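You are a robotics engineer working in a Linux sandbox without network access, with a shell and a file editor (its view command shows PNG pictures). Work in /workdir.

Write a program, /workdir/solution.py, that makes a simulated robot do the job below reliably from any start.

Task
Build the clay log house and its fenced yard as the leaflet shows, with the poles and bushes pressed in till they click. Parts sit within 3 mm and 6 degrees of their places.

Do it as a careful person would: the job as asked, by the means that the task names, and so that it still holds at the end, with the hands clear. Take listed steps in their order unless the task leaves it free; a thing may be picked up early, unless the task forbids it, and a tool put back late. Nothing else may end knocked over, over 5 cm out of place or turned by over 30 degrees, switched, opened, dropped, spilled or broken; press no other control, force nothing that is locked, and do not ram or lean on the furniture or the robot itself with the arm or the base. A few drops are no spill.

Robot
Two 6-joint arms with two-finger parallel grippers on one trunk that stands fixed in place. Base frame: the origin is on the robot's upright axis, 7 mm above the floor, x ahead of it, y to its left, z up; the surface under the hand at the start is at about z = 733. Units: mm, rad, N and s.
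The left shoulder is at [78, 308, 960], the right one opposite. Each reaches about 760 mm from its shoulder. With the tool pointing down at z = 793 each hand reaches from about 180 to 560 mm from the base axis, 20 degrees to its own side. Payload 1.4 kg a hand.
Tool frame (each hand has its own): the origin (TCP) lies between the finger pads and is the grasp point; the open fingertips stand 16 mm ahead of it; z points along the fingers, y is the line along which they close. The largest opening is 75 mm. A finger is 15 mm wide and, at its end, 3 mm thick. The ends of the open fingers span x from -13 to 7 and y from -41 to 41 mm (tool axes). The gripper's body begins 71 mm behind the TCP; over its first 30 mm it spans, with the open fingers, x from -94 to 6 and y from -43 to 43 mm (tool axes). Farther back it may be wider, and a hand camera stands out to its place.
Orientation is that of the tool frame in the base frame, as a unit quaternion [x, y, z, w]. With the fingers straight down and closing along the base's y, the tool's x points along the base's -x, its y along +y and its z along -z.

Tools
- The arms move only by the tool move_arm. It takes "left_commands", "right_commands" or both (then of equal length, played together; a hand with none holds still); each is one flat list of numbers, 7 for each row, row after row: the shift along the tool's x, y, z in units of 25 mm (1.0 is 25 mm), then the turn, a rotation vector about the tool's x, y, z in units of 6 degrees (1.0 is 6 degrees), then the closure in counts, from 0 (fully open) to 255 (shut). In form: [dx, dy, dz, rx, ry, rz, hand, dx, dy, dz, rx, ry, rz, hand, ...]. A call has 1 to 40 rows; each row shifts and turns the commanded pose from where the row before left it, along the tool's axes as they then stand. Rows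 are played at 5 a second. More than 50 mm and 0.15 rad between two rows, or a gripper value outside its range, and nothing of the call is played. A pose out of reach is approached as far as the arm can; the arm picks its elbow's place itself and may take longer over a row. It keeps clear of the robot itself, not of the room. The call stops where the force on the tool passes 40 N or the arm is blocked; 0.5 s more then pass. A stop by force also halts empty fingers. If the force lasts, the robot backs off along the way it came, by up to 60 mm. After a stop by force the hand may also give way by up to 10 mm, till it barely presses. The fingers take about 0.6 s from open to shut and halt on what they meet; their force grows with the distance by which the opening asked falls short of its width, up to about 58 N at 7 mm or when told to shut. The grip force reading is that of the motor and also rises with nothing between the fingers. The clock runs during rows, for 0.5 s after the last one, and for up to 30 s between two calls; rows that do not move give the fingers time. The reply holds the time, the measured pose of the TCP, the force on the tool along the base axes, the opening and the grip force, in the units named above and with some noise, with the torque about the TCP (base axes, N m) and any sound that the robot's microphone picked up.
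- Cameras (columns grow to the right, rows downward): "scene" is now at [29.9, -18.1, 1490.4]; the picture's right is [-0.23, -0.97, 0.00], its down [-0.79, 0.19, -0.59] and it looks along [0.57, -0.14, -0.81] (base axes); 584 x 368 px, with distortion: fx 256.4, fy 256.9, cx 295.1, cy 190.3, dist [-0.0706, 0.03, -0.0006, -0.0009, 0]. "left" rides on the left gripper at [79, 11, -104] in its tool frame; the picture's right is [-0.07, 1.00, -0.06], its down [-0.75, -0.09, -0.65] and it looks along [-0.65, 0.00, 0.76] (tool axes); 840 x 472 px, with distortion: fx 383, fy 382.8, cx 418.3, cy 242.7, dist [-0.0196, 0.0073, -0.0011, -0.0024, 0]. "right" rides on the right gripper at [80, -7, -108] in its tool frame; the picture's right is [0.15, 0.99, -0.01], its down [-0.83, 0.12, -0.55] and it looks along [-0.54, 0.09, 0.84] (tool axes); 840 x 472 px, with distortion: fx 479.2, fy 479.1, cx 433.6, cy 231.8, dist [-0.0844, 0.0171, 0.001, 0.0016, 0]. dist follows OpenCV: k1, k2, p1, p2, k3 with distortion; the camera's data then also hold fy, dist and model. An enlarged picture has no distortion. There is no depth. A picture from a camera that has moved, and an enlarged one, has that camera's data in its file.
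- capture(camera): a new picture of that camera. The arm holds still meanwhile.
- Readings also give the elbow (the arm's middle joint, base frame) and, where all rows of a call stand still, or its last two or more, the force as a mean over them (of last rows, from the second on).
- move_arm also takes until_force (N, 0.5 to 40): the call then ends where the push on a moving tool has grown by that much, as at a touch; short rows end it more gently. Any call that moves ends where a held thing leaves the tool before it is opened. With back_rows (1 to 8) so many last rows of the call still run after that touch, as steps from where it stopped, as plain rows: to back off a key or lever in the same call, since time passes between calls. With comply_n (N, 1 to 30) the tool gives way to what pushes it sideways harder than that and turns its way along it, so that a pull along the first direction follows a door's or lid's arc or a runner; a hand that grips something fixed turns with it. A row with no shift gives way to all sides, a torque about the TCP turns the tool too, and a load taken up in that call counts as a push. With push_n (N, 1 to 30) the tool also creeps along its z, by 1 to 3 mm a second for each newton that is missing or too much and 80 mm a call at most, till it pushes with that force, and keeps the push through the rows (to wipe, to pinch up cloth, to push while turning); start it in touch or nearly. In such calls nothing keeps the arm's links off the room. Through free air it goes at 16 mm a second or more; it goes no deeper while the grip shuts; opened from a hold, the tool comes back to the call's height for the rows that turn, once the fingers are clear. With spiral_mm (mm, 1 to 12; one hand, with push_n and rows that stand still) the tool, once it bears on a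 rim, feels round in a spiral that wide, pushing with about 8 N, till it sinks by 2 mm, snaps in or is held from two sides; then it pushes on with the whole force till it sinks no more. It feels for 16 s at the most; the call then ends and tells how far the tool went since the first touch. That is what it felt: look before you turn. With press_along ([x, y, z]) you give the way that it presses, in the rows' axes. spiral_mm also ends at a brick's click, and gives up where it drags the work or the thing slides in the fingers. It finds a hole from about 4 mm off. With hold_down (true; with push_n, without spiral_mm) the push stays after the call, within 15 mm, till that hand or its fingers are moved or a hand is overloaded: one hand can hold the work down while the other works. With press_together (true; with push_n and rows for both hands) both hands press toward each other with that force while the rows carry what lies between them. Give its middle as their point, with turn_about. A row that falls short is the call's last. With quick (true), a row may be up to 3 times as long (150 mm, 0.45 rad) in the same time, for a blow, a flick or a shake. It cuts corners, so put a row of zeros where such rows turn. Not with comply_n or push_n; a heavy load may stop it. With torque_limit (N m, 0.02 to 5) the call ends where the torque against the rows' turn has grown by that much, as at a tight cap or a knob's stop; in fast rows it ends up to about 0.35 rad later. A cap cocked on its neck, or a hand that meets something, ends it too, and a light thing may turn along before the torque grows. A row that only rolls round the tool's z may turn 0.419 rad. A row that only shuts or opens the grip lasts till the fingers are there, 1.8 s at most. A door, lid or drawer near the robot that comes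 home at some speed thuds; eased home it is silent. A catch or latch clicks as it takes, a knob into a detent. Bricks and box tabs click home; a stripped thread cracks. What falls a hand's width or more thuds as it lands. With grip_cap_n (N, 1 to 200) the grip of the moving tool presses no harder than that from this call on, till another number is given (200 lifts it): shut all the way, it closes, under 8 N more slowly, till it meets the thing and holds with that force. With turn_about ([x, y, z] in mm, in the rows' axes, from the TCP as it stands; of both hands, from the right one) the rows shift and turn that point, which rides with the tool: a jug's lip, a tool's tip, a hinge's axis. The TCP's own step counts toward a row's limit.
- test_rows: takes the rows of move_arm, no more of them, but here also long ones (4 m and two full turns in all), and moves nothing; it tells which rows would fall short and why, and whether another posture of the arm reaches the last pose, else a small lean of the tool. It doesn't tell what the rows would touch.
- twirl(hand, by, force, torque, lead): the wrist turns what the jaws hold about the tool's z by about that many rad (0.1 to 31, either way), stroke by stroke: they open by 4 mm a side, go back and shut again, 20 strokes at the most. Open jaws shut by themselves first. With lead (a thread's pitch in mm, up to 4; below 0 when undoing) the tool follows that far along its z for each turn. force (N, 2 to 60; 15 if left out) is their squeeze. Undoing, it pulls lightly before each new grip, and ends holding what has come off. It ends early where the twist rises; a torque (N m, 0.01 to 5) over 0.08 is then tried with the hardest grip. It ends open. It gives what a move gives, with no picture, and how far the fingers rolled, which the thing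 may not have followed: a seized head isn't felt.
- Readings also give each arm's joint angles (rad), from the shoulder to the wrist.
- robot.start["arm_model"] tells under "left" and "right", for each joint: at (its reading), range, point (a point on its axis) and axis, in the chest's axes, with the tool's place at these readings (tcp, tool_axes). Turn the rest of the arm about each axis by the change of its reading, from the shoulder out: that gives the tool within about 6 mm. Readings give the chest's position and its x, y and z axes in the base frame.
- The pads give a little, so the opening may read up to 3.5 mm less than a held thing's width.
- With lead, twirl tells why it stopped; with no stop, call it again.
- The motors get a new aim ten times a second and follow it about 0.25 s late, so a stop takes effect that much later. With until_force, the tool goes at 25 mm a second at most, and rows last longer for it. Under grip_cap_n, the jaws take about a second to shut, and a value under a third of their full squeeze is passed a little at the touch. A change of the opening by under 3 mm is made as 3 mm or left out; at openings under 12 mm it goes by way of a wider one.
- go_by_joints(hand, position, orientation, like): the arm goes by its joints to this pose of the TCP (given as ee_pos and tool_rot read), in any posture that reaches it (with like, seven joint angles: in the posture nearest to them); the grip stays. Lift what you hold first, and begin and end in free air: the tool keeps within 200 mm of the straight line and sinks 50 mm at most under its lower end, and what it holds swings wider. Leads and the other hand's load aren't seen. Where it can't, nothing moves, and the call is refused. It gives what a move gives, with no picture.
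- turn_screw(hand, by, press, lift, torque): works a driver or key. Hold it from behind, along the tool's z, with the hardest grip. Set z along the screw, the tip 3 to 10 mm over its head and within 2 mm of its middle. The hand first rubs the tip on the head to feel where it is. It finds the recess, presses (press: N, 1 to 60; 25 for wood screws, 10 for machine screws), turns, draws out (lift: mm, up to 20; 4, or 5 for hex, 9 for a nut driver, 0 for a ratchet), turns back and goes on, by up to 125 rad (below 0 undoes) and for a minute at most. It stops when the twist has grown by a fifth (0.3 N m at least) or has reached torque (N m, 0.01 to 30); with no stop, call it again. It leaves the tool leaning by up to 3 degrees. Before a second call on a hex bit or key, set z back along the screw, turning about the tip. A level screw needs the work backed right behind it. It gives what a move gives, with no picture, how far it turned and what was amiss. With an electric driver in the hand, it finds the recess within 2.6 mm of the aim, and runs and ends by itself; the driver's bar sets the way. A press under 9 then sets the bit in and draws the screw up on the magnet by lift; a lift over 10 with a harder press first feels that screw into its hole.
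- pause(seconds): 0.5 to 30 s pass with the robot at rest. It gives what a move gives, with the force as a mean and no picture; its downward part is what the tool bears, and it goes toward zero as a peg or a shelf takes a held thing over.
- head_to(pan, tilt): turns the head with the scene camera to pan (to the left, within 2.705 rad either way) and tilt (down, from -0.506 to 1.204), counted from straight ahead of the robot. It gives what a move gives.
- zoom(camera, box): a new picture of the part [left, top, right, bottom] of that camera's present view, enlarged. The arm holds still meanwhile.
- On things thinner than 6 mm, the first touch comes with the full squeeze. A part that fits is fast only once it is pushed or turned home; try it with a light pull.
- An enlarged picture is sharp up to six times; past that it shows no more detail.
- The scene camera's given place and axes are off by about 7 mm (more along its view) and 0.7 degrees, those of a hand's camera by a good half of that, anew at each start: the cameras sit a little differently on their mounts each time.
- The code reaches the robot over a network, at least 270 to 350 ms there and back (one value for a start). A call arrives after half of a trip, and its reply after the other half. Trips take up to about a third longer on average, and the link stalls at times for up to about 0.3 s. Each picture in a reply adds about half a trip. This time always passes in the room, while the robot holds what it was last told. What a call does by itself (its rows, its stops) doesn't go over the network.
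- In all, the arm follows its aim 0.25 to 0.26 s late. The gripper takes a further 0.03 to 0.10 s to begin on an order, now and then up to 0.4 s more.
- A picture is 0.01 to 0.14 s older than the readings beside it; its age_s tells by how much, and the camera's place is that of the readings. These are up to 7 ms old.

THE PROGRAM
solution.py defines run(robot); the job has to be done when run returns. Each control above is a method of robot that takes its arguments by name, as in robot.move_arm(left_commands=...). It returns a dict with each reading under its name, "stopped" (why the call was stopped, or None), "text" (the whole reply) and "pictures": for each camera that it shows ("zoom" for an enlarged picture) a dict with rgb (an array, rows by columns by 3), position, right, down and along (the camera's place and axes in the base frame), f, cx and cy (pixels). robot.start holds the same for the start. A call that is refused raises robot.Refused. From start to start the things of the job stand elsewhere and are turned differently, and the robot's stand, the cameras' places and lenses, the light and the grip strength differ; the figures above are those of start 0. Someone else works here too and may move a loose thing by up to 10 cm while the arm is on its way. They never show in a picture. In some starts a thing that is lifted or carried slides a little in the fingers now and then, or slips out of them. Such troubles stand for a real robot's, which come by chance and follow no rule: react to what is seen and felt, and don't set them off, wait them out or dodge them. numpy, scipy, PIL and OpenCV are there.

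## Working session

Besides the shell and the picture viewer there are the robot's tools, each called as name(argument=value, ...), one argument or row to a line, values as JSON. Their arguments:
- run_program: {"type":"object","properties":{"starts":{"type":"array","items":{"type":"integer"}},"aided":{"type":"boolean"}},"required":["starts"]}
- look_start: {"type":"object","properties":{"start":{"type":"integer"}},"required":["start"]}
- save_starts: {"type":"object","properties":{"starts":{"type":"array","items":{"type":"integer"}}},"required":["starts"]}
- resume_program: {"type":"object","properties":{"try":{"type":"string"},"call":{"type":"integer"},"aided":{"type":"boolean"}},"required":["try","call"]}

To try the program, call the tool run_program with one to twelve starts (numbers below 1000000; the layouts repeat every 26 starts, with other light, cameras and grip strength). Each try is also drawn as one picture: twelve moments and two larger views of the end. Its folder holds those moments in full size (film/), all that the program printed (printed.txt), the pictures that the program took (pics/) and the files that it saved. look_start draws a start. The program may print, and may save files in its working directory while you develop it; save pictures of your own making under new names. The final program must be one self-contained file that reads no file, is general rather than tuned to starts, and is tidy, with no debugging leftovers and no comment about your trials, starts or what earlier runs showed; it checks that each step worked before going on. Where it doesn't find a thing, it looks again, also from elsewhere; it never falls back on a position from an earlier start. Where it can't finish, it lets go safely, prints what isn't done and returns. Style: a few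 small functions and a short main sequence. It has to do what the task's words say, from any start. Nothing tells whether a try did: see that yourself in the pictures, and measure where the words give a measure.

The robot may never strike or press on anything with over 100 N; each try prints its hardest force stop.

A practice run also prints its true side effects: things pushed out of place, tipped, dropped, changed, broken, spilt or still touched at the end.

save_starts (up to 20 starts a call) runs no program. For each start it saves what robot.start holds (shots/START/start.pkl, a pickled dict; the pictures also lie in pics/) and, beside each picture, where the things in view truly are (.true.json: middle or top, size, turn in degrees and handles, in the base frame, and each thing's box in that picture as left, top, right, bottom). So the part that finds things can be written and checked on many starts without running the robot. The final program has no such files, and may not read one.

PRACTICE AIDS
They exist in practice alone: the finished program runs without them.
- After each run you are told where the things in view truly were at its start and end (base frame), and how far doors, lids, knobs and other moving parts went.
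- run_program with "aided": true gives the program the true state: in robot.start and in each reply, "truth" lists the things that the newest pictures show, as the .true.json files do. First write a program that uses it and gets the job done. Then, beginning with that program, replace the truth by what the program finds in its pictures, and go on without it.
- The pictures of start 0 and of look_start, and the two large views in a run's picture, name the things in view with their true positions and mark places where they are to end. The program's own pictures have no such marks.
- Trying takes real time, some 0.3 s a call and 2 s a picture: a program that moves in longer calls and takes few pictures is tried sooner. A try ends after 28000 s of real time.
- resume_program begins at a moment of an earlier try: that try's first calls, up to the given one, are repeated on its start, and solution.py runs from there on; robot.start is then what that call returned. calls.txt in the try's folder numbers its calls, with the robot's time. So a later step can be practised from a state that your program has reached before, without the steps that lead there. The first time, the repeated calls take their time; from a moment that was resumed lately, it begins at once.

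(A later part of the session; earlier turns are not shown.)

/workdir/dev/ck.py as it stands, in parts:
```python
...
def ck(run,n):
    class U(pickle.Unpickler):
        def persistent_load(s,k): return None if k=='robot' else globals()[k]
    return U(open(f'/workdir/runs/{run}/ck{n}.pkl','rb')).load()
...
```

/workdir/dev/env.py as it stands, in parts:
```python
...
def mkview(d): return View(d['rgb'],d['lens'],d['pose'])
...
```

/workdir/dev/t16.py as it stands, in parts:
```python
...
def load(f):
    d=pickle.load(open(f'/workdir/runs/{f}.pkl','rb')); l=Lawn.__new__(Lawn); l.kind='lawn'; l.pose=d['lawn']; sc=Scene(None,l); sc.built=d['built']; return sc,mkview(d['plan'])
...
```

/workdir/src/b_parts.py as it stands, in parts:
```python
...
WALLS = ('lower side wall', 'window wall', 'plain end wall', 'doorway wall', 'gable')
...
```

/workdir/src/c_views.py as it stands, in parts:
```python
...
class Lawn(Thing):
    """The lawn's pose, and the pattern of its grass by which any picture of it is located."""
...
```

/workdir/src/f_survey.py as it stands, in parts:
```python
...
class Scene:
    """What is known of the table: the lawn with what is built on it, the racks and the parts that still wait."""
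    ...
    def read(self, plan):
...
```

```bash
cd /workdir && cat src/j_boards.py src/k_main.py; cat dev/dbg.py
```

```text
# ---------------------------------------------------------------- bringing things within reach

HANDLES = {  # what a board may be dragged by, and by how many mm off its middle the grip keeps it from turning
    'dowel': 12, 'pole': 12, 'short fence': 25, 'long fence': 25, **dict.fromkeys(('door', *WALLS), 70)}


def fetch(choose):
    """Takes a part by the hold that is chosen, and chosen again after a close look at it."""
    examined = []
    while True:
        hold = choose()
        if (hold.arm, hold.part) in examined:
            hold.arm.take(hold.part, hold.grip)
            return hold
        hold.arm.examine(hold.part, hold.grip)
        hold.part.pose = levelled(hold.part)
        examined.append((hold.arm, hold.part))


def way_aside(scene, hands, part, lanes, ghosts=()):
    """The easiest way to lay a part down outside these lanes, and clear of things that are yet to come, or None."""
    holds = takings(hands, scene.things, part)
    return holds and way_to_rest(holds, resting_places(scene, part, lanes), Obstacles([*scene.things, *ghosts], part))


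def on_table(scene, part):
    """Whether a part rests on the table, if only with one end."""
    feet = part.points[marks(part.kind)[:, 2] < 5]
    borne = feet[scene.support(feet) > scene.height, :2].astype(np.float32)
    if len(borne) in (0, len(feet)):
        return len(borne) == 0
    return cv2.pointPolygonTest(cv2.convexHull(borne), part.middle[:2], True) < -2 - 6 * (part.kind == 'bush')


def clear_lanes(scene, hands, shifts):
    """Takes away what lies in the way of the boards, or only half on one."""
    def choose():
        hold = way_aside(scene, hands, part, lanes, ghosts)
        if not hold:
            raise Stuck(f'the {part.kind} cannot be laid aside')
        return hold

    lanes = [footprint([board], [10 * unit(way), way], 25 if board is scene.lawn else 12) for board, way in shifts]
    ghosts = [Thing(thing.kind, shift(*way) @ thing.pose) for board, way in shifts for thing in scene.riders(board)]
    for part in list(scene.parts):
        if on_table(scene, part) and overlap(lanes[0], footprint([part])):
            DBG('===== aside', part.kind)
            try:
                hold = fetch(choose)
                hold.arm.lay_down(hold.pose)
            except Stuck as stuck:
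                print(stuck)


def best_pull(scene, hands, board, way):
    """The hold by which a board is dragged farthest on its way without turning much, and that stretch of the way."""
    things, options, radius = scene.things, [], norm(HALVES[board.kind]) / 1.8
    askew = (difference(scene.homes[board.kind], board.pose)[5] + 90) % 180 - 90
    for handle in things:
        inside = (abs(apply(inv(board.pose), handle.pose[:3, 3])) < (*HALVES[board.kind], RACK_TOP + 3)).all()
        if inside and handle.kind in HANDLES and handle.pose[2, 2] > 0.98:
            lever = np.cross(handle.pose[:3, 3] - board.pose[:3, 3], (*unit(way), 0))[2]
            rate = np.degrees(np.copysign(max(abs(lever) - HANDLES[handle.kind], 1), lever) / (radius ** 2 + lever ** 2))
            stretch = unit(way) * np.clip((askew + 13 * np.sign(rate)) / rate, 0, norm(way))
            holds = carried(all_holds(hands, handle), [handle.pose], Obstacles(things, handle))
            holds = carried(holds, [shift(*stretch) @ handle.pose], Obstacles(scene.fixtures)) * int(norm(stretch) > 12)
            options += [(norm(stretch) - 2 * hold.cost - abs(askew - rate * norm(stretch)), hold, stretch) for hold in holds]
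    if not options:
        raise Stuck(f'the {board.kind} cannot be dragged')
    return best_first(options)[0][1:]


def shove(hand, board, way):
    """Moves a board with the fingers that are on it, then looks where it has got to."""
    start = hand.pose
    hand.haul(way, 11 if board.kind == 'lawn' else 4)
    DBG('hauled', way, difference(hand.pose, start), hand.reply[hand.name + '_wrist_force'])
    hand.scene.move(board, shift(*(hand.pose - start)[:2, 3]) @ board.pose)
    hand.let_go()
    hand.park()
    hand.scene.track(board)


def drag(scene, hands, board, way):
    (_, hand, grip, handle, _), stretch = best_pull(scene, hands, board, way)
    DBG('===== drag', board.kind, way, hand.name, handle.kind, stretch)
    if board is not scene.lawn:
        hand.examine(handle, grip)
    hand.grasp(handle, grip)
    shove(hand, board, stretch)


def bring_near(scene, hands):
    """Drags the lawn and the racks till the arms reach all that they have to."""
    for count in range(12):
        shifts = arrangement(scene, hands)
        DBG('arrangement', [(board.kind, way.round()) for board, way in shifts])
        if not shifts:
            break
        free = [hand for hand in hands if not hand.load]
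        clear_lanes(scene, free, shifts)
        drag(scene, free, *shifts[0])
    if count:
        scene.survey()


def pushes_home(scene, hands, rack):
    """Ways in which shut fingers may push a rack by an edge toward where it lay: cost, hand, its pose, and way."""
    miss, boards = untwist(inv(rack.pose) @ scene.homes[rack.kind]), [scene.lawn, *scene.racks]
    for (axis, half), share in product(zip(np.eye(3), HALVES[rack.kind]), (1, 0.7, 0.4)):
        way, inward = share * rack.pose[:2, :3] @ (axis * miss[:3]), axis * np.sign(miss[:3])
        lane = footprint([rack], [way / 2, way + 12 * unit(way)])
        if norm(way) > 14 and not any(overlap(lane, footprint([board])) for board in boards if board is not rack):
            aside = np.clip(((miss[5] + 90) % 180 - 90) * 100 / (norm(way) + 30), -40, 40)
            spot = shift(*-inward * (half + 16)) @ turn('z', heading(inward)) @ shift(0, -aside, 4)
            holds = [Hold(-norm(way), hand, Grip(fingers_at(spot, yaw, pitch), 0, 0, 0), rack, None)
                     for hand, yaw, pitch in product(hands, (-135, -90, 90, 135, 180), PITCHES)]
            holds = carried(holds, [rack.pose], Obstacles(scene.things))
            for hold in carried(holds, [shift(*way) @ rack.pose], Obstacles(scene.things, rack)):
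                yield hold.cost, hold.arm, rack.pose @ hold.grip.pose, rack, way + 10 * unit(way)


def put_racks_back(scene, hands):
    """Pushes the racks to where they lay; the lawn is moved back only as far as it is in their way."""
    for _ in range(12):
        astray = [rack for rack in scene.racks if norm((scene.homes[rack.kind] - rack.pose)[:2, 3]) > 32]
        DBG('===== back', [(rack.kind, difference(scene.homes[rack.kind], rack.pose).round()) for rack in astray])
        if not astray:
            return
        pushes = cheapest_first(chain(*(pushes_home(scene, hands, rack) for rack in astray)))
        if pushes:
            _, hand, tool, rack, way = pushes[0]
            hand.lower(tool, 0)
            shove(hand, rack, way)
        else:
            drag(scene, hands, scene.lawn, 50 * unit((scene.homes['lawn'] - scene.lawn.pose)[:2, 3]))
    raise Stuck('the racks are not back in their places')

# ---------------------------------------------------------------- the job

def ways_on(scene, hands, part, seats):
    """Holds by which a part that cannot go straight to its seat is laid down more handily, freed or passed on."""
    obstacles, holds = Obstacles(scene.things, part), takings(hands, scene.things, part)
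    onward = carried(all_holds(hands, part), seats, obstacles)
    if part.kind in (*SLIDING, 'bush') and holds and onward:
        yield way_to_rest(holds, resting_places(scene, part, []), obstacles, onward)
    for other in scene.parts:
        if other is not part and other.kind in (*SLIDING, 'bush') and norm(other.middle - part.middle) < 130:
            freed = moves(hands, [thing for thing in scene.things if thing is not other], [part], seats)
            yield freed and way_aside(scene, hands, other, [footprint([part], margin=60)])


def next_move(scene, hands, kind, seats):
    """The hold by which to take the next part, strays on the lawn first; it has no pose if it has to be changed."""
    parts = scene.riders(scene.lawn) or [part for part in scene.parts if part.kind == kind]
    wanted = [part for part in parts if part.kind == kind]
    if not parts:
        raise Lost(f'no {kind} is in sight')
    for hold in chain(moves(hands, scene.things, wanted, seats), *(ways_on(scene, hands, part, seats) for part in wanted)):
        if hold:
            return hold
    for give, part in product((0, 3, 6), parts):
        holds, scene.latest = takings(hands, scene.things, part, any_grips, give), part
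        passing = part in wanted and way_across(hands, holds, seats, Obstacles(scene.things, part))
        for hold in passing or holds:
            return hold._replace(pose=None)
    raise Stuck(f'no {kind} can be brought to its place')


def hand_over(scene, giver, hold):
    DBG('===== pass', giver.name, untwist(hold.pose))
    giver.error = np.eye(4)
    hold.arm.park()
    giver.travel(giver.holding(hold.pose))
    part = giver.held
    scene.parts.append(part)
    try:
        hold.arm.examine(part, hold.grip)
        hold.arm.take(part, hold.grip, giver)
    finally:
        scene.parts = [other for other in scene.parts if other is not part]


def resting_hold(scene, hand):
    """A way to lay down what a hand holds: upright, or else as it hangs when the fingers point down."""
    hanging = grounded(hand.load.kind, DOWN @ hand.load.pose)
    for attitude in [None, hanging] if hand.load.kind in STANDING else [hanging]:
        if hold := way_to_rest([hand.hold], resting_places(scene, hand.held, [], attitude), Obstacles(scene.things)):
            return hold
    raise Stuck(f'there is no room for the {hand.load.kind}')


def onward_hold(scene, hands, kind, seats):
    """Passes what is held from hand to hand till it can be set into its seat; gives that hold, or one to lay it down."""
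    for passes in range(4):
        giver, obstacles = next(hand for hand in hands if hand.load), Obstacles(scene.things)
        if giver.load.kind != kind:
            break
        if any(grip.pose is giver.grip.pose for grip in grips_for(kind)):
            for hold in carried([giver.hold], seats, obstacles):
                return hold
        if passes == 3 or not (passing := way_across(hands, [giver.hold], seats, obstacles)):
            break
        hand_over(scene, giver, passing[1])
    return resting_hold(scene, giver)


def place_part(scene, hands, kind, place):
    for _ in range(5):
        seats = turns_of(kind, scene.lawn.pose @ place)
        hold = None if any(hand.load for hand in hands) else fetch(lambda: next_move(scene, hands, kind, seats))
        if hold is None or hold.pose is None:
            hold = onward_hold(scene, hands, kind, seats)
        DBG('fetched', hold.part.kind, hold.arm.name, hold.cost)
        if any(hold.pose is seat for seat in seats):
            fitting = Fitting(hold.arm, hold.pose)
            fitting.insert()
            fitting.release()
            scene.built.append((kind, place))
            return
        hold.arm.lay_down(hold.pose)
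    raise Stuck(f'the {kind} does not come to lie handily')


def withdraw(scene, hands, wanted=None):
    """Takes the hands out of the way; they keep only a part of the wanted kind."""
    for hand in sorted(hands, key=lambda hand: (bool(hand.load), hand.opening < 75)):
        if hand.load:
            hand.note(hand.robot.pause(seconds=1))
            if hand.width < hand.grip.width - 4:
                scene.latest, hand.load = hand.held, None
                scene.parts.append(scene.latest)
        if hand.load:
            hand.lift(shift(z=60) @ hand.pose)
            if hand.load.kind != wanted:
                hand.lay_down(resting_hold(scene, hand).pose)
        elif hand.opening < 75:
            hand.let_go()
        hand.give_way()


def look_again(scene, hands):
    """Looks for the part last dealt with, then over the whole table, and from the hands too for what is still missing."""
    kept = [part for part in scene.parts if part is scene.latest]
    if kept and not nearer(hands, scene.latest).seek(scene.latest):
        scene.phantoms.append(kept.pop())
    for hand in hands:
        hand.park()
    scene.survey(kept)
    for hand in hands:
        if scene.missing and not hand.load:
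            hand.travel(hand.gazing((430, -170 * hand.side, scene.height), 430, 25 * hand.side, 68))
            plan = plan_of(hand.look(scene.lawn.middle, 1000), lambda point: hand.look(point, 150), scene.height)
            unseen = cv2.dilate(1 - plan.rgb.any(2).astype(np.uint8), np.ones((15, 15)))
            scene.gather(scene.balanced(plan), FALLEN, unseen | scene.paper, True)
            hand.park()


def persist(scene, hands, action, *details):
    """Tries a step several times, and tells if it worked; after a trouble it withdraws the hands and looks anew."""
    for attempt in range(TRIES):
        try:
            if attempt:
                withdraw(scene, hands, *details[:1])
                look_again(scene, hands)
            if attempt % 2 and action is place_part:
                bring_near(scene, hands)
            action(scene, hands, *details)
            scene.margin, scene.phantoms = 15, []
            return True
        except Trouble as trouble:
            print(f'{trouble}; looking again')
            TROUBLE(trouble)
            CKPT(scene, hands)
            scene.margin = min(scene.margin + 10 * isinstance(trouble, Stuck), 45)
    with suppress(Trouble):
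        withdraw(scene, hands)
    return False


def set_up(robot):
    """Raises and calibrates the arms, and looks over the table."""
    hands = [Hand(robot, 'left'), Hand(robot, 'right')]
    for hand in hands:
        hand.rise()
    head = Head(robot)
    lawn = Lawn(head)
    calibrate(hands, head, lawn)
    scene = Scene(head, hands, lawn)
    for hand, other in zip(hands, hands[::-1]):
        hand.scene, hand.other = scene, other
    scene.survey()
    scene.homes = {board.kind: board.pose for board in (lawn, *scene.racks)}
    return scene, hands


def run(robot):
    scene, hands = RESTORE(robot) if RESUME else set_up(robot)
    STATE['scene'] = scene
    CKPT(scene, hands)
    if not scene.built:
        persist(scene, hands, bring_near)
    for kind, place in list(chain(*STEPS))[len(scene.built):]:
        CKPT(scene, hands)
        DBG('=====', kind)
        if not persist(scene, hands, place_part, kind, place):
            print('Not built:', ', '.join(KIT[len(scene.built):]))
            return
    CKPT(scene, hands)
    if not persist(scene, hands, put_racks_back):
        print('The racks are not back in their places.')

# ---- development hooks
import pickle, time, traceback
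np.set_printoptions(precision=2, suppress=True, linewidth=200)
LOG=[]; REPLIES=[]
def P(*a):
    print(*a,file=open('dbg.txt','a'))
class Spy:
    def __init__(s,robot): s.r=robot; s.start=robot.start; s.Refused=robot.Refused; s.n=0; s.t=0
    def __getattr__(s,name):
        def call(**kw):
            r=getattr(s.r,name)(**kw); s.n+=1; s.t=r.get('time_s',s.t)
            REPLIES.append((name,kw,{k:({c:{a:b for a,b in p.items() if a!='rgb'} for c,p in v.items()} if k=='pictures' else v) for k,v in r.items()}))
            return r
        return call
_ls=least_squares
def least_squares(f,x,**kw):
    r=_ls(f,x,**kw)
    if len(x)==34 and kw['loss']=='cauchy': P('cal',r.x,'res',np.sort(abs(f(r.x)))[-4:])
    return r
_run=run
def run(robot):
    global SPY
    SPY=Spy(robot); t0=time.time()
    try: _run(SPY)
    finally:
        pickle.dump(dict(start=dict(SPY.start),replies=REPLIES,log=LOG),open('log.pkl','wb')); print('real s',round(time.time()-t0),'cpu',round(time.process_time()))
import os
NPIC=[0]
def SOUND(r): return [l for l in r['text'].split('\n') if 'heard' in l]
def DBG(tag,*a):
    if a and isinstance(a[0],list) and a[0] and isinstance(a[0][0],View):
        views,thing=a[:2]; a=(thing.kind,)+a[2:]; NPIC[0]+=1; ims=[]
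        for v in views:
            im=np.ascontiguousarray(v.rgb[...,::-1]); im[cv2.morphologyEx(v.cover,cv2.MORPH_GRADIENT,np.ones((2,2)))>0]=(255,0,255)
            for p in v.project(outline(v,thing.kind,thing.pose,3/v.scale(thing.pose[:3,3]))[0]).round().astype(int):
                if 0<=p[1]<im.shape[0] and 0<=p[0]<im.shape[1]: im[p[1],p[0]]=(255,255,0)
            ims.append(im)
        cv2.imwrite(f'o{NPIC[0]:03d}.jpg',np.hstack(ims),[cv2.IMWRITE_JPEG_QUALITY,93])
        pickle.dump(([dict(rgb=v.rgb,lens=v.lens,pose=v.pose,cover=v.cover) for v in views],thing.__dict__),open(f'o{NPIC[0]:03d}.pkl','wb')); tag+=f' #{NPIC[0]}'
    P(f'[{SPY.n} {SPY.t:.0f}s]',tag,*[np.round(x,1) if isinstance(x,np.ndarray) else round(x,2) if isinstance(x,float) else x for x in a])
class _Pk(pickle.Pickler):
    def persistent_id(s,o):
        if isinstance(o,Spy): return 'robot'
        if isinstance(o,type) and globals().get(o.__name__) is o and o.__module__==Spy.__module__: return o.__name__
class _Un(pickle.Unpickler):
    def persistent_load(s,k): return SPY if k=='robot' else globals()[k]
T0=time.time(); LIMIT=4500
def CKPT(*state):
    state[0].plan.__dict__.pop('colours',0)
    _Pk(open(f'ck{SPY.n}.pkl','wb')).dump(state); P('ckpt',SPY.n)
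    if time.time()-T0>LIMIT: raise SystemError('time limit')
def RESTORE(robot):
    SPY.n=RESUME[1]; SPY.start=pickle.load(open(f'/workdir/runs/{RESUME[0]}/log.pkl','rb'))['start']; st=_Un(open(f'/workdir/runs/{RESUME[0]}/ck{RESUME[1]}.pkl','rb')).load()
    if len(st[0].fixtures)==3: st[0].fixtures.insert(2,Thing('neck',np.eye(4)))
    st[0].hands=st[1]; st[0].__dict__.setdefault('latest',None); st[0].__dict__.setdefault('phantoms',[])
    return st
KINDS={'log gable':'gable','plank door':'door','ridge beam':'beam','corner pole':'pole','rose bush':'bush'}
STATE={}
def TRUE(thing):
    """truth minus estimate, in the part's axes"""
    sc=STATE.get('scene'); lawn=part=None
    pts=np.vstack(pieces_of(thing.kind,np.eye(4))); c=apply(thing.pose,(pts.max(0)+pts.min(0))/2)
    for n,kw,r in REPLIES[::-1]:
        lawn=next((t for t in r.get('truth') or [] if 'lawn' in t['name']),None)
        if lawn: break
    if not lawn or not sc: return ''
    W=sc.lawn.pose@inv(shift(*np.array(lawn['centre'])-[0,0,21])@turn('z',lawn['yaw']))
    o=[(apply(W,t['centre'])-c,t) for t in REPLIES[-1][2].get('truth') or [] if KINDS.get(t['name'],t['name'])==thing.kind]
    if not o: return ''
    d,t=min(o,key=lambda e:norm(e[0])); yaw=(t['yaw']+heading(W[:,0])-heading(thing.pose[:,0])+45)%90-45
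    return f"true{np.round(d@thing.pose[:3,:3],1)} yaw {yaw:.0f} tilt {t['tilt']}/{np.degrees(np.arccos(min(1,thing.pose[2,2]))):.0f}"
def LOCATED(views,part,spread,floor,found,score,options):
    DBG('located',views,found,score,untwist(inv(part.pose)@found.pose),' '.join(f'{s:.2f}' for s,_ in options),TRUE(found))
    pickle.dump((part.pose,spread,floor),open(f'g{NPIC[0]:03d}.pkl','wb'))
def TROUBLE(t):
    DBG('TROUBLE',repr(t),' < '.join(f.name for f in traceback.extract_tb(t.__traceback__)[:0:-1]),'|',REPLIES[-1][2]['text'][:300].replace('\n',' / ') if REPLIES[-1][2].get('stopped') else '')
def SURVEYED(sc):
    STATE['scene']=sc; v=sc.plan; im=np.ascontiguousarray(v.rgb[...,::-1])
    for t in sc.parts+sc.racks:
        for p in v.project(outline(v,t.kind,t.pose,2.5)[0]).round().astype(int):
            if 0<=p[1]<im.shape[0] and 0<=p[0]<im.shape[1]: im[p[1],p[0]]=(255,255,0)
    cv2.imwrite(f's{SPY.n}.jpg',im); DBG('surveyed; missing',sc.missing,'wall',untwist(sc.fixtures[-1].pose)[[1,5]])
    pickle.dump(dict(plan=dict(rgb=v.rgb,lens=v.lens,pose=v.pose),lawn=sc.lawn.pose,built=sc.built),open(f's{SPY.n}.pkl','wb'))
TRIES=4
def SOUGHT(hand,views,part,fallen,score,found):
    sc=hand.scene; f=found or fallen
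    DBG('sought',[hand.screened(v,f,part) for v in views],f,score,untwist(f.pose),TRUE(f))
    pickle.dump(dict(part=part.pose,fallen=fallen.pose,things=[t.__dict__ if t is not sc.lawn else dict(kind='lawn',pose=t.pose) for t in sc.things if t is not part]),open(f'k{NPIC[0]:03d}.pkl','wb'))
_LOC=LOCATED
def LOCATED(*a):
    if not any(f.name=='seek' for f in traceback.extract_stack()): _LOC(*a)
# deliberate drops
DROPS=os.path.exists('/workdir/dev/drops.txt') and dict(l.strip().split(':') for l in open('/workdir/dev/drops.txt') if ':' in l) or {}
_ins=Fitting.insert
def _dropping(self):
    h=self.hand; sc=h.scene; done=sc.__dict__.setdefault('dropped',[])
    if self.kind in DROPS and self.kind not in done:
        done.append(self.kind); rs=np.random.RandomState(int(abs(h.pose[0,3])*100)); lo,hi=map(float,DROPS[self.kind].split())
        goal=h.holding(shift(z=ENTRIES[self.kind][0]+30)@self.seat); f=rs.uniform(lo,hi); mid=nudged(h.pose,f*difference(goal,h.pose)); mid[2,3]=max(mid[2,3],sc.height+110)
        while h.room(h.inverse(mid),Obstacles(sc.things),h.other.bulk())<15 and mid[2,3]<1000: mid[2,3]+=10
        h.travel(mid); h.opening=h.width+10; h.play([h.aim]); h.opening=0; h.play([h.aim]); DBG('DROPPED',self.kind,f,mid[:3,3])
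        raise Trouble('the held thing left the tool')
    return _ins(self)
Fitting.insert=_dropping
```

```bash
cd /workdir && ls dev tools && cat dev/env.py dev/ck.py dev/t35.py; cat tools/all.sh tools/ed.py tools/d.sh tools/tr.sh
```

```text
dev:
an5.py
an6.py
an7.py
base.py
cal.pkl
cal0.py
ck.py
dbg.py
drops.off
e1.py
e10.py
e2.py
e3.py
e4.py
e5.py
e6.py
e7.py
e8.py
e9.py
env.py
hearts.pkl
kin.py
m1.py
m2.py
m3.py
m4.py
mock.py
reg0.py
roofv.pkl
roses.npy
sc0.pkl
sc1.pkl
sc10.pkl
sc11.pkl
sc12.pkl
sc13.pkl
sc14.pkl
sc15.pkl
sc16.pkl
sc17.pkl
sc18.pkl
sc19.pkl
sc2.pkl
sc3.pkl
sc4.pkl
sc5.pkl
sc6.pkl
sc7.pkl
sc8.pkl
sc9.pkl
sight.pkl
surv.pkl
t1.py
t10.py
t11.py
t12.py
t13.py
t14.py
t15.py
t16.py
t17.py
t18.py
t19.py
t2.py
t20.py
t21.py
t22.py
t23.py
t3.py
t30.py
t31.py
t32.py
t33.py
t34.py
t35.py
t36.py
t37.py
t4.py
t5.py
t6.py
t7.py
t8.py
t9.py
v0.py
v1.py
v2.py

tools:
all.sh
d.sh
ed.py
geo.py
mont.py
o.py
oc.py
probes.py
scores.py
tr.sh
truth.py
import glob,pickle,time,sys,os
for f in sorted(glob.glob('/workdir/src/*.py')): exec(compile(open(f).read(),f,'exec'))
sys.path.insert(0,'/workdir/tools'); from geo import loadpics,bgr,mont
np.set_printoptions(precision=2, suppress=True, linewidth=200)
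class RB:
    def __init__(s,start): s.start=start
def mkarms(s=0):
    rb=RB(pickle.load(open(f'/workdir/shots/{s}/start.pkl','rb'))); return [Hand(rb,n) for n in ('left','right')]
class Replay:
    class Refused(Exception): pass
    def __init__(s,d):
        s.D=pickle.load(open(d+'/log.pkl','rb')); s.start=s.D['start']; s.n=0
        s.files=[f for f in sorted(glob.glob(d+'/pics/*.png'),key=lambda f:int(os.path.basename(f).split('_')[0])) if not os.path.basename(f).startswith('000_')]; s.k=0
    def __getattr__(s,name):
        def call(**kw):
            n,k,r=s.D['replies'][s.n]
            if name=='go_by_joints' and n!=name: raise s.Refused()
            assert n==name,(s.n,n,name); s.n+=1
            for p in r.get('pictures',{}).values(): p['rgb']=bgr(cv2.imread(s.files[s.k])); s.k+=1
            return r
        return call
from truth import things
KIND={'log gable':'gable','plank door':'door','ridge beam':'beam','corner pole':'pole','rose bush':'bush'}
def truthparts(s,lawn):
    th=things(s); t=[t for t in th if 'lawn' in t['name']][0]; W=lawn@inv(shift(*np.array(t['centre'])-[0,0,21])@turn('z',t['yaw'])); out=[]
    for t in th:
        k=KIND.get(t['name'],t['name'])
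        if k not in SHAPES: continue
        P=np.vstack([p for v in SHAPES[k].values() for p in v]); c=(P.max(0)+P.min(0))/2
        out.append((k,W@shift(*t['centre'])@turn('z',t['yaw']-(90 if k=='roof half' else 0))@shift(*-c),t['tilt']))
    return out
def mkview(d): return View(d['rgb'],d['lens'],d['pose'])
def draw(im,view,kind,pose,col=(255,255,0),s=1):
    pts=view.project(outline(view,kind,pose,1.5/view.scale(pose[:3,3])/s*2)[0])
    for p in ((pts+.5)*s-.5).round().astype(int):
        if 0<=p[1]<im.shape[0] and 0<=p[0]<im.shape[1]: im[p[1],p[0]]=col
class O: pass
def mkscene(s):
    d=pickle.load(open(f'/workdir/dev/sc{s}.pkl','rb')); l=Lawn.__new__(Lawn); l.kind='lawn'; l.pose=d['lawn']; sc=Scene(None,[],l)
    sc.parts=[Thing(p['kind'],p['pose']) for p in d['parts']]; sc.racks=[Thing(p['kind'],p['pose']) for p in d['racks']]
    W={0:shift(500,468,sc.height)@turn('z',-10),10:shift(500,522,sc.height),2:shift(500,570,sc.height)@turn('z',-7),8:shift(500,530,sc.height)@turn('z',-12),13:shift(500,450,sc.height)@turn('z',-13)}.get(s,d['wall'])
    sc.fixtures.append(Thing('room wall',W)); sc.paper=d['paper']; sc.plan=mkview(d['plan'])
    sc.plan.hide(all_pieces(sc.house+sc.racks)); sc.table=table_top(sc.plan); rs=np.random.RandomState(s)
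    for p in sc.parts:
        if p.kind=='bush': c=(p.pose@BALL_MIDDLE)[:3,3]; p.pose=shift(*c[:2],sc.support(c))@turn('z',rs.uniform(0,360))@BALL_LYING
    return sc
# load a checkpoint offline: sc,hands=ck('034_start0',724)
exec(open('/workdir/dev/env.py').read())
class Spy: pass
def DBG(*a): print(*a) if VERB else 0
VERB=0
def LOCATED(*a): pass
def SOUGHT(*a): pass
def ck(run,n):
    class U(pickle.Unpickler):
        def persistent_load(s,k): return None if k=='robot' else globals()[k]
    return U(open(f'/workdir/runs/{run}/ck{n}.pkl','rb')).load()
def log(run): return pickle.load(open(f'/workdir/runs/{run}/log.pkl','rb'))['replies']
exec(open('/workdir/dev/ck.py').read())
src=open('/workdir/src/f_survey.py').read(); a=src.index('def colour_doubt'); b=src.index('def verge_doubt'); exec(src[a:b].replace('def colour_doubt','def cd').replace("return sum(doubts or [1])","return np.round(doubts,2)"))
V,t=pickle.load(open('/workdir/runs/035_start7/o018.pkl','rb')); vs=[mkview(x) for x in V]
for v,x in zip(vs,V): v.cover=x['cover']; print(cd(v,Thing(t['kind'],t['pose']),0))
sc,hands=ck('035_start10',191); plan=sc.plan; plan.hide(all_pieces(sc.house+[p for p in sc.parts if p.kind=='roof half']+sc.fixtures[1:2])); rack=sc.racks[0]
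for kinds,seat in SEATS['wall rack']:
    o=[]
    for kind in WALLS:
        g=search(plan,kind,[rack.pose@seat],16)[0][1]; fl=rack.pose[2,3]+RACK_TOP+1; s,p=fit([plan],kind,g,(4,1,.5,4,.5,1),fl); o.append(f'{kind[:5]} {s:.2f} {cd(plan,Thing(kind,p),fl)}')
    print((rack.pose@seat)[:2,3].round(),' | '.join(o))
c=plan.project(rack.pose[:3,3]).astype(int); im=cv2.resize(bgr(plan.rgb)[c[1]-170:c[1]+170,c[0]-180:c[0]+180],None,fx=2.5,fy=2.5,interpolation=cv2.INTER_CUBIC)
o=cv2.imread('/workdir/runs/035_start7/o018.jpg'); o=np.vstack([o[:,:840],o[:,840:]])[:850]
cv2.imwrite('/workdir/v/a.png',np.hstack([im,o]))
export OMP_NUM_THREADS=1 OPENBLAS_NUM_THREADS=1; cd /workdir
(python3 dev/t10.py $1 0 1 2 3 4 5 6 7 8 9 > /tmp/s0.txt 2>&1 &  python3 dev/t10.py $1 10 11 12 13 14 15 16 17 18 19 > /tmp/s1.txt 2>&1; wait); cat /tmp/s0.txt /tmp/s1.txt | grep -v "looking again"
def sub(f,a,b):
    f='/workdir/'+f; s=open(f).read(); assert s.count(a)>=1,(f,a); open(f,'w').write(s.replace(a,b))
def cut(f,a,b,new):
    f='/workdir/'+f; s=open(f).read(); i=s.index(a); j=s.index(b,i+1) if b else len(s); open(f,'w').write(s[:i]+new+s[j:])
# d.sh RUN [fromcall] [tocall]
grep -vE "\]  (lawn|trim|rack|seated) |arrangement \[\]|^cal|^ -?[0-9]" /workdir/runs/$1/dbg.txt | awk -v a=${2:-0} -v b=${3:-99999} '/^\[/{n=substr($1,2)+0} n>=a&&n<=b' | grep -vE "loose .* False 0\.[3-9]" | sed -E 's/ +/ /g; s/\[ /[/g; s/ [0-9]+s\]/]/; s/\. / /g' | cut -c1-${W:-190}
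# tr.sh RUN [before] [after]: the log round each trouble
W=${W:-200} bash /workdir/tools/d.sh $1 | grep -v "^ckpt" | grep -B${2:-8} -A${3:-1} TROUBLE
```

```bash
cd /workdir && for r in 035_start6 035_start7 035_start8 035_start9 035_start10 035_start11; do echo == $r; grep TROUBLE runs/$r/dbg.txt | cut -c1-220; done
```

```text
== 035_start6
[625 857s] TROUBLE Trouble('the bush has slid too far in the fingers') measure < insert < _dropping < place_part | 
[682 947s] TROUBLE Trouble('the bush has slid too far in the fingers') measure < insert < _dropping < place_part | 
== 035_start7
[317 462s] TROUBLE Lost('the doorway wall is not made out') sight < measure < insert < _dropping < place_part | 
== 035_start8
[211 317s] TROUBLE Lost('the fingers miss the door') grasp < take < fetch < place_part | 
[1001 1448s] TROUBLE Trouble('the roof half does not go in') insert < _dropping < place_part | 
== 035_start9
[478 692s] TROUBLE Trouble('stopped (right hand): the held thing left the tool; the commanded pose is now the measured one') heed < jump < travel < insert < _dropping < place_part | time_s: 692.2 / left_ee_pos: [329.2, 2
[516 747s] TROUBLE Lost('the fingers miss the bush') grasp < take < fetch < place_part | 
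[561 810s] TROUBLE Lost('the fingers miss the bush') grasp < take < fetch < place_part | 
[668 962s] TROUBLE Lost('the bush is not where it was') examine < fetch < place_part | 
== 035_start10
[287 451s] TROUBLE Lost('no doorway wall is in sight') next_move < <lambda> < fetch < place_part | 
[321 529s] TROUBLE Lost('no doorway wall is in sight') next_move < <lambda> < fetch < place_part | 
[353 598s] TROUBLE Lost('no doorway wall is in sight') next_move < <lambda> < fetch < place_part | 
[385 665s] TROUBLE Lost('no doorway wall is in sight') next_move < <lambda> < fetch < place_part | 
== 035_start11
[194 302s] TROUBLE Lost('the fingers miss the dowel') grasp < drag < bring_near | 
[441 688s] TROUBLE Lost('the short fence is not made out') sight < measure < insert < _dropping < place_part | 
[620 965s] TROUBLE Stuck('the left arm falls short') heed < play < jump < travel < lay_down < place_part | 
[1033 1591s] TROUBLE Trouble('the roof half does not go in') insert < _dropping < place_part | 
[1174 1796s] TROUBLE Trouble('the roof half does not go in') insert < _dropping < place_part | 
[1316 2006s] TROUBLE Trouble('the roof half does not go in') insert < _dropping < place_part | 
[1465 2229s] TROUBLE Trouble('the roof half does not go in') insert < _dropping < place_part | 
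```

```bash
cd /workdir && cat > dev/t40.py <<'E'
# re-read saved plans
exec(open('/workdir/dev/ck.py').read())
for f in sys.argv[1:]:
    d=pickle.load(open(f,'rb')); l=Lawn.__new__(Lawn); l.kind='lawn'; l.pose=d['lawn']; sc=Scene(None,[],l); sc.built=d.get('built',[])
    L=[]
    def DBG(tag,*a): L.append((tag,)+a)
    t=time.time(); sc.read(mkview(d['plan']))
    se=sorted((a[2],a[1]) for a in L if a[0]==' seated')[:3]
    lo=[(a[1],a[2],round(a[3],2)) for a in L if a[0]==' loose' and (a[3]<.3 or a[2] or a[1] in WALLS)]
    print(f[-26:],f'{time.time()-t:.0f}s','missing',sc.missing,[(k,round(s,2)) for s,k in se],lo,flush=True)
E
export OMP_NUM_THREADS=1 OPENBLAS_NUM_THREADS=1
(python3 dev/t40.py dev/sc{0..19}.pkl > /tmp/a.txt 2>&1 & python3 dev/t40.py $(ls runs/035_*/s*.pkl | head -30) > /tmp/b.txt 2>&1; wait); cat /tmp/a.txt /tmp/b.txt | sed 's/np.float[0-9]*//g'
```

```text
Still running in the background as job /tmp/bash_jobs.1000/a689f2827c6a (pid 8579).
```

```bash
cat /tmp/a.txt /tmp/b.txt | sed 's/np.float[0-9]*//g'
```

```text
dev/sc0.pkl 21s missing [] [('pole', (0.46)), ('pole', (0.47)), ('short fence', (0.52))] [('doorway wall', False, (0.69)), ('bush', False, (0.19))]
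dev/sc1.pkl 16s missing [] [('short fence', (0.46)), ('long fence', (0.47)), ('short fence', (0.54))] []
dev/sc2.pkl 18s missing [] [('short fence', (0.44)), ('short fence', (0.45)), ('long fence', (0.45))] []
dev/sc3.pkl 19s missing [] [('long fence', (0.44)), ('short fence', (0.45)), ('short fence', (0.45))] []
dev/sc4.pkl 22s missing [] [('long fence', (0.52)), ('short fence', (0.55)), ('short fence', (0.56))] [('doorway wall', False, (0.69))]
dev/sc5.pkl 23s missing [] [('short fence', (0.38)), ('short fence', (0.39)), ('long fence', (0.52))] [('lower side wall', False, (0.74))]
dev/sc6.pkl 18s missing [] [('long fence', (0.38)), ('short fence', (0.39)), ('short fence', (0.39))] []
dev/sc7.pkl 19s missing [] [('short fence', (0.39)), ('pole', (0.44)), ('short fence', (0.47))] []
dev/sc8.pkl 19s missing [] [('short fence', (0.45)), ('gable', (0.47)), ('short fence', (0.48))] []
dev/sc9.pkl 22s missing [] [('short fence', (0.31)), ('lower side wall', (0.38)), ('short fence', (0.4))] [('doorway wall', False, (0.57))]
dev/sc10.pkl 20s missing [] [('short fence', (0.5)), ('long fence', (0.52)), ('short fence', (0.54))] [('window wall', False, (0.65))]
dev/sc11.pkl 18s missing [] [('short fence', (0.41)), ('short fence', (0.42)), ('long fence', (0.55))] []
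dev/sc12.pkl 18s missing [] [('short fence', (0.42)), ('short fence', (0.42)), ('long fence', (0.49))] []
dev/sc13.pkl 18s missing [] [('short fence', (0.4)), ('short fence', (0.46)), ('gable', (0.51))] []
dev/sc14.pkl 17s missing [] [('short fence', (0.44)), ('short fence', (0.46)), ('long fence', (0.5))] []
dev/sc15.pkl 17s missing [] [('short fence', (0.45)), ('short fence', (0.48)), ('long fence', (0.5))] []
dev/sc16.pkl 17s missing [] [('short fence', (0.49)), ('short fence', (0.5)), ('long fence', (0.54))] []
dev/sc17.pkl 17s missing [] [('short fence', (0.33)), ('short fence', (0.4)), ('long fence', (0.41))] []
dev/sc18.pkl 22s missing [] [('long fence', (0.36)), ('short fence', (0.39)), ('short fence', (0.4))] [('doorway wall', False, (0.6))]
dev/sc19.pkl 17s missing [] [('short fence', (0.42)), ('short fence', (0.42)), ('long fence', (0.51))] []
runs/035_start10/s191.pkl 20s missing [] [('long fence', (0.52)), ('short fence', (0.54)), ('short fence', (0.54))] [('window wall', False, (0.64))]
runs/035_start10/s303.pkl 21s missing [] [('long fence', (0.53)), ('short fence', (0.56)), ('pole', (0.58))] [('window wall', False, (0.64))]
runs/035_start10/s335.pkl 21s missing [] [('long fence', (0.53)), ('short fence', (0.55)), ('pole', (0.56))] [('window wall', False, (0.64))]
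runs/035_start10/s367.pkl 21s missing [] [('long fence', (0.54)), ('short fence', (0.56)), ('short fence', (0.56))] [('window wall', False, (0.64))]
runs/035_start10/s63.pkl 22s missing [] [('long fence', (0.52)), ('short fence', (0.55)), ('short fence', (0.55))] [('window wall', False, (0.64))]
runs/035_start11/s1052.pkl 41s missing ['roof half'] [] [('roof half', False, (0.02)), ('roof half', False, (0.02)), ('roof half', True, (0.03))]
runs/035_start11/s1193.pkl 42s missing ['roof half'] [] [('roof half', False, (0.02)), ('roof half', False, (0.02)), ('roof half', True, (0.03))]
runs/035_start11/s1335.pkl 38s missing ['roof half'] [] [('roof half', False, (0.02)), ('roof half', False, (0.02)), ('roof half', True, (0.03))]
runs/035_start11/s218.pkl 18s missing [] [('long fence', (0.46)), ('short fence', (0.47)), ('short fence', (0.47))] []
runs/035_start11/s266.pkl 18s missing [] [('short fence', (0.45)), ('long fence', (0.46)), ('short fence', (0.48))] []
runs/035_start11/s459.pkl 22s missing ['short fence'] [('long fence', (0.47)), ('short fence', (0.49)), ('long fence', (0.54))] [('short fence', True, (0.08))]
runs/035_start11/s63.pkl 18s missing [] [('short fence', (0.42)), ('short fence', (0.47)), ('pole', (0.56))] []
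runs/035_start11/s637.pkl 17s missing ['bush'] [('pole', (0.55)), ('pole', (0.55)), ('gable', (0.64))] [('bush', False, (0.01)), ('bush', True, (0.06))]
runs/035_start6/s223.pkl 17s missing [] [('short fence', (0.38)), ('short fence', (0.4)), ('long fence', (0.46))] []
runs/035_start6/s63.pkl 17s missing [] [('short fence', (0.37)), ('long fence', (0.37)), ('short fence', (0.39))] []
runs/035_start6/s642.pkl 17s missing ['bush'] [('pole', (0.56)), ('pole', (0.58)), ('gable', (0.61))] [('bush', False, (0.02)), ('bush', True, (0.05))]
runs/035_start6/s699.pkl 16s missing ['bush'] [('pole', (0.56)), ('pole', (0.58)), ('gable', (0.61))] [('bush', False, (0.02)), ('bush', True, (0.04))]
runs/035_start7/s187.pkl 17s missing [] [('short fence', (0.42)), ('short fence', (0.44)), ('pole', (0.45))] []
runs/035_start7/s335.pkl 33s missing ['doorway wall'] [('short fence', (0.37)), ('short fence', (0.42)), ('pole', (0.5))] [('doorway wall', False, (0.27)), ('doorway wall', True, (0.05))]
runs/035_start7/s63.pkl 18s missing [] [('pole', (0.45)), ('short fence', (0.47)), ('pole', (0.48))] []
runs/035_start8/s1019.pkl 39s missing ['roof half'] [] [('roof half', False, (0.04)), ('roof half', False, (0.04)), ('roof half', True, (0.04))]
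runs/035_start8/s134.pkl 32s missing ['doorway wall'] [('short fence', (0.44)), ('pole', (0.45)), ('short fence', (0.46))] [('doorway wall', False, (0.05)), ('doorway wall', True, (0.05))]
runs/035_start8/s235.pkl 17s missing [] [('short fence', (0.44)), ('short fence', (0.48)), ('pole', (0.53))] []
runs/035_start8/s286.pkl 17s missing [] [('short fence', (0.47)), ('short fence', (0.48)), ('pole', (0.5))] []
runs/035_start8/s63.pkl 17s missing [] [('short fence', (0.45)), ('short fence', (0.47)), ('long fence', (0.54))] []
```

```bash
cd /workdir; bash tools/d.sh 035_start8 60 240 | head -60; python3 -c "
import cv2
a=cv2.imread('runs/035_start8/s134.jpg'); b=cv2.imread('runs/035_start8/s235.jpg')
import numpy as np
cv2.imwrite('v/a.png',np.vstack([a[200:,200:1400],b[200:,200:1400]]))"
```

```text
[63] surveyed; missing [] wall [560 -12.6]
ckpt 63
[63] arrangement [('lawn', array([-218., -18.])), ('wall rack', array([-170, 30]))]
[63] ===== drag lawn [-217.7 -18.2] left dowel [-102.3 -8.6]
[68] gripped [-1.1 -0.3 -1.5 -0 0.2 -0 ] 3.6
[74] hauled [-102.3 -8.6] [-103.9 -5.3 -1.8 0.1 1.1 0.8] [10.2, 5.7, 2.1]
[80] arrangement [('lawn', array([-139., -5.])), ('wall rack', array([-170, 30]))]
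[80] ===== drag lawn [-138.6 -4.8] right dowel [-98.3 -3.4]
[87] gripped [1 -1.6 -2.3 0 0 -0.3] 3.6
[92] hauled [-98.3 -3.4] [-103.8 -4.9 -2.7 -0.2 1.4 0.6] [9.7, -0.6, 0.3]
[98] arrangement [('wall rack', array([-170, 30]))]
[98] ===== drag wall rack [-170 30] left lower side wall [-170 30.]
[102] located #1 lower side wall 0.73 [-1.1 2.1 -2.1 0.7 0.1 -0.8] 0.42 0.74 0.74 0.74 
[106] gripped [-0.6 0.3 0.3 0.1 -0 -0.1] 9.9
[114] hauled [-170 30.] [-168.9 28.4 0.8 0.1 0 -0.3] [3.7, -1.2, 0.8]
[134] surveyed; missing [] wall [560 -12.6]
ckpt 134
[134] ===== lower side wall
[140] located #2 lower side wall 0.73 [1.5 4.3 -0.7 -0.6 -0.2 -0.3] 0.19 0.74 0.74 0.74 
[144] located #3 lower side wall 0.72 [-1.6 2.9 -1.4 0.2 -0.4 -0.3] 0.03 0.72 0.04 0.43 
[150] gripped [-1.2 0.2 -1.6 -0 0.1 -0 ] 9.9
[151] fetched lower side wall left 0.01
[155] located #4 lower side wall 0.73 [-0.2 0.1 -0.6 -0 0.6 -0.3] 0.73 0.73 0.73 0.73 
[159] landed [-0.2 -0.4 -5.1 -0.1 0.3 -0.2] [-0.6, 0.3, 1.1]
[161] pushed 5 [0.3 -0.6 -0.7 -0.2 0.2 -0.2] [-1.2, 0.7, 5.1] []
[167] located #5 lower side wall 0.76 [0.5 0.3 0 0.3 0 -0.2] 0.76 0.76 0.76 0.76 
ckpt 167
[167] ===== lower side wall
[176] located #6 lower side wall 0.73 [-2.1 -0.2 -0.6 1.5 -0 -0.3] 0.73 0.73 0.74 0.74 
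[179] gripped [-0.8 0.1 -0.3 0.2 -0.1 0.1] 9.9
[180] fetched lower side wall left 0.69
[185] located #7 lower side wall 0.74 [0.8 -0.1 -0.5 -0.1 0.1 0 ] 0.74 0.74 0.74 0.74 
[189] landed [1.3 -2.7 -0.1 -0.3 -0.5 -0.2] [0.7, 0.0, 6.3]
[190] probed [0.2 -2.2 58.7 -0.3 -0.5 -0.2] [-4.3, 3.5, 7.6]
[193] landed [-0.4 -1.2 -1.3 -0.3 -0.3 0.1] [-1.1, -0.6, 1.6]
[194] probed [-1.4 1 41.1 0.5 0.2 0.2] [3.3, -3.8, 2.3]
[196] pushed 5 [-2 0.5 -1.2 0.5 0.6 -0.1] [-3.2, 2.1, 4.8] []
[202] located #8 lower side wall 0.75 [0.6 -0.1 0.1 0.1 0.5 0.2] 0.75 0.67 0.76 0.76 
ckpt 202
[202] ===== door
[207] located #9 door 0.39 [5 -0.3 7.1 -0.7 -0.1 -1 ] 0.29 0.28 0.30 0.44 
[211] gripped [-0.3 0.2 0.1 -0.1 0.1 0.1] 0.0
[211] TROUBLE Lost('the fingers miss the door') grasp < take < fetch < place_part | 
ckpt 211
[220] sought #10 door 0.47 [473.2 -443.3 761.5 136.3 101.7 10.3] 
[235] surveyed; missing [] wall [560 -12.6]
[235] arrangement [('yard rack', array([-20, 0]))]
[235] ===== aside roof half
[239] located #11 roof half 0.5 [0.7 -2.5 -1.6 -0.2 1.4 1.9] 0.51 0.50 0.51 0.50 
```

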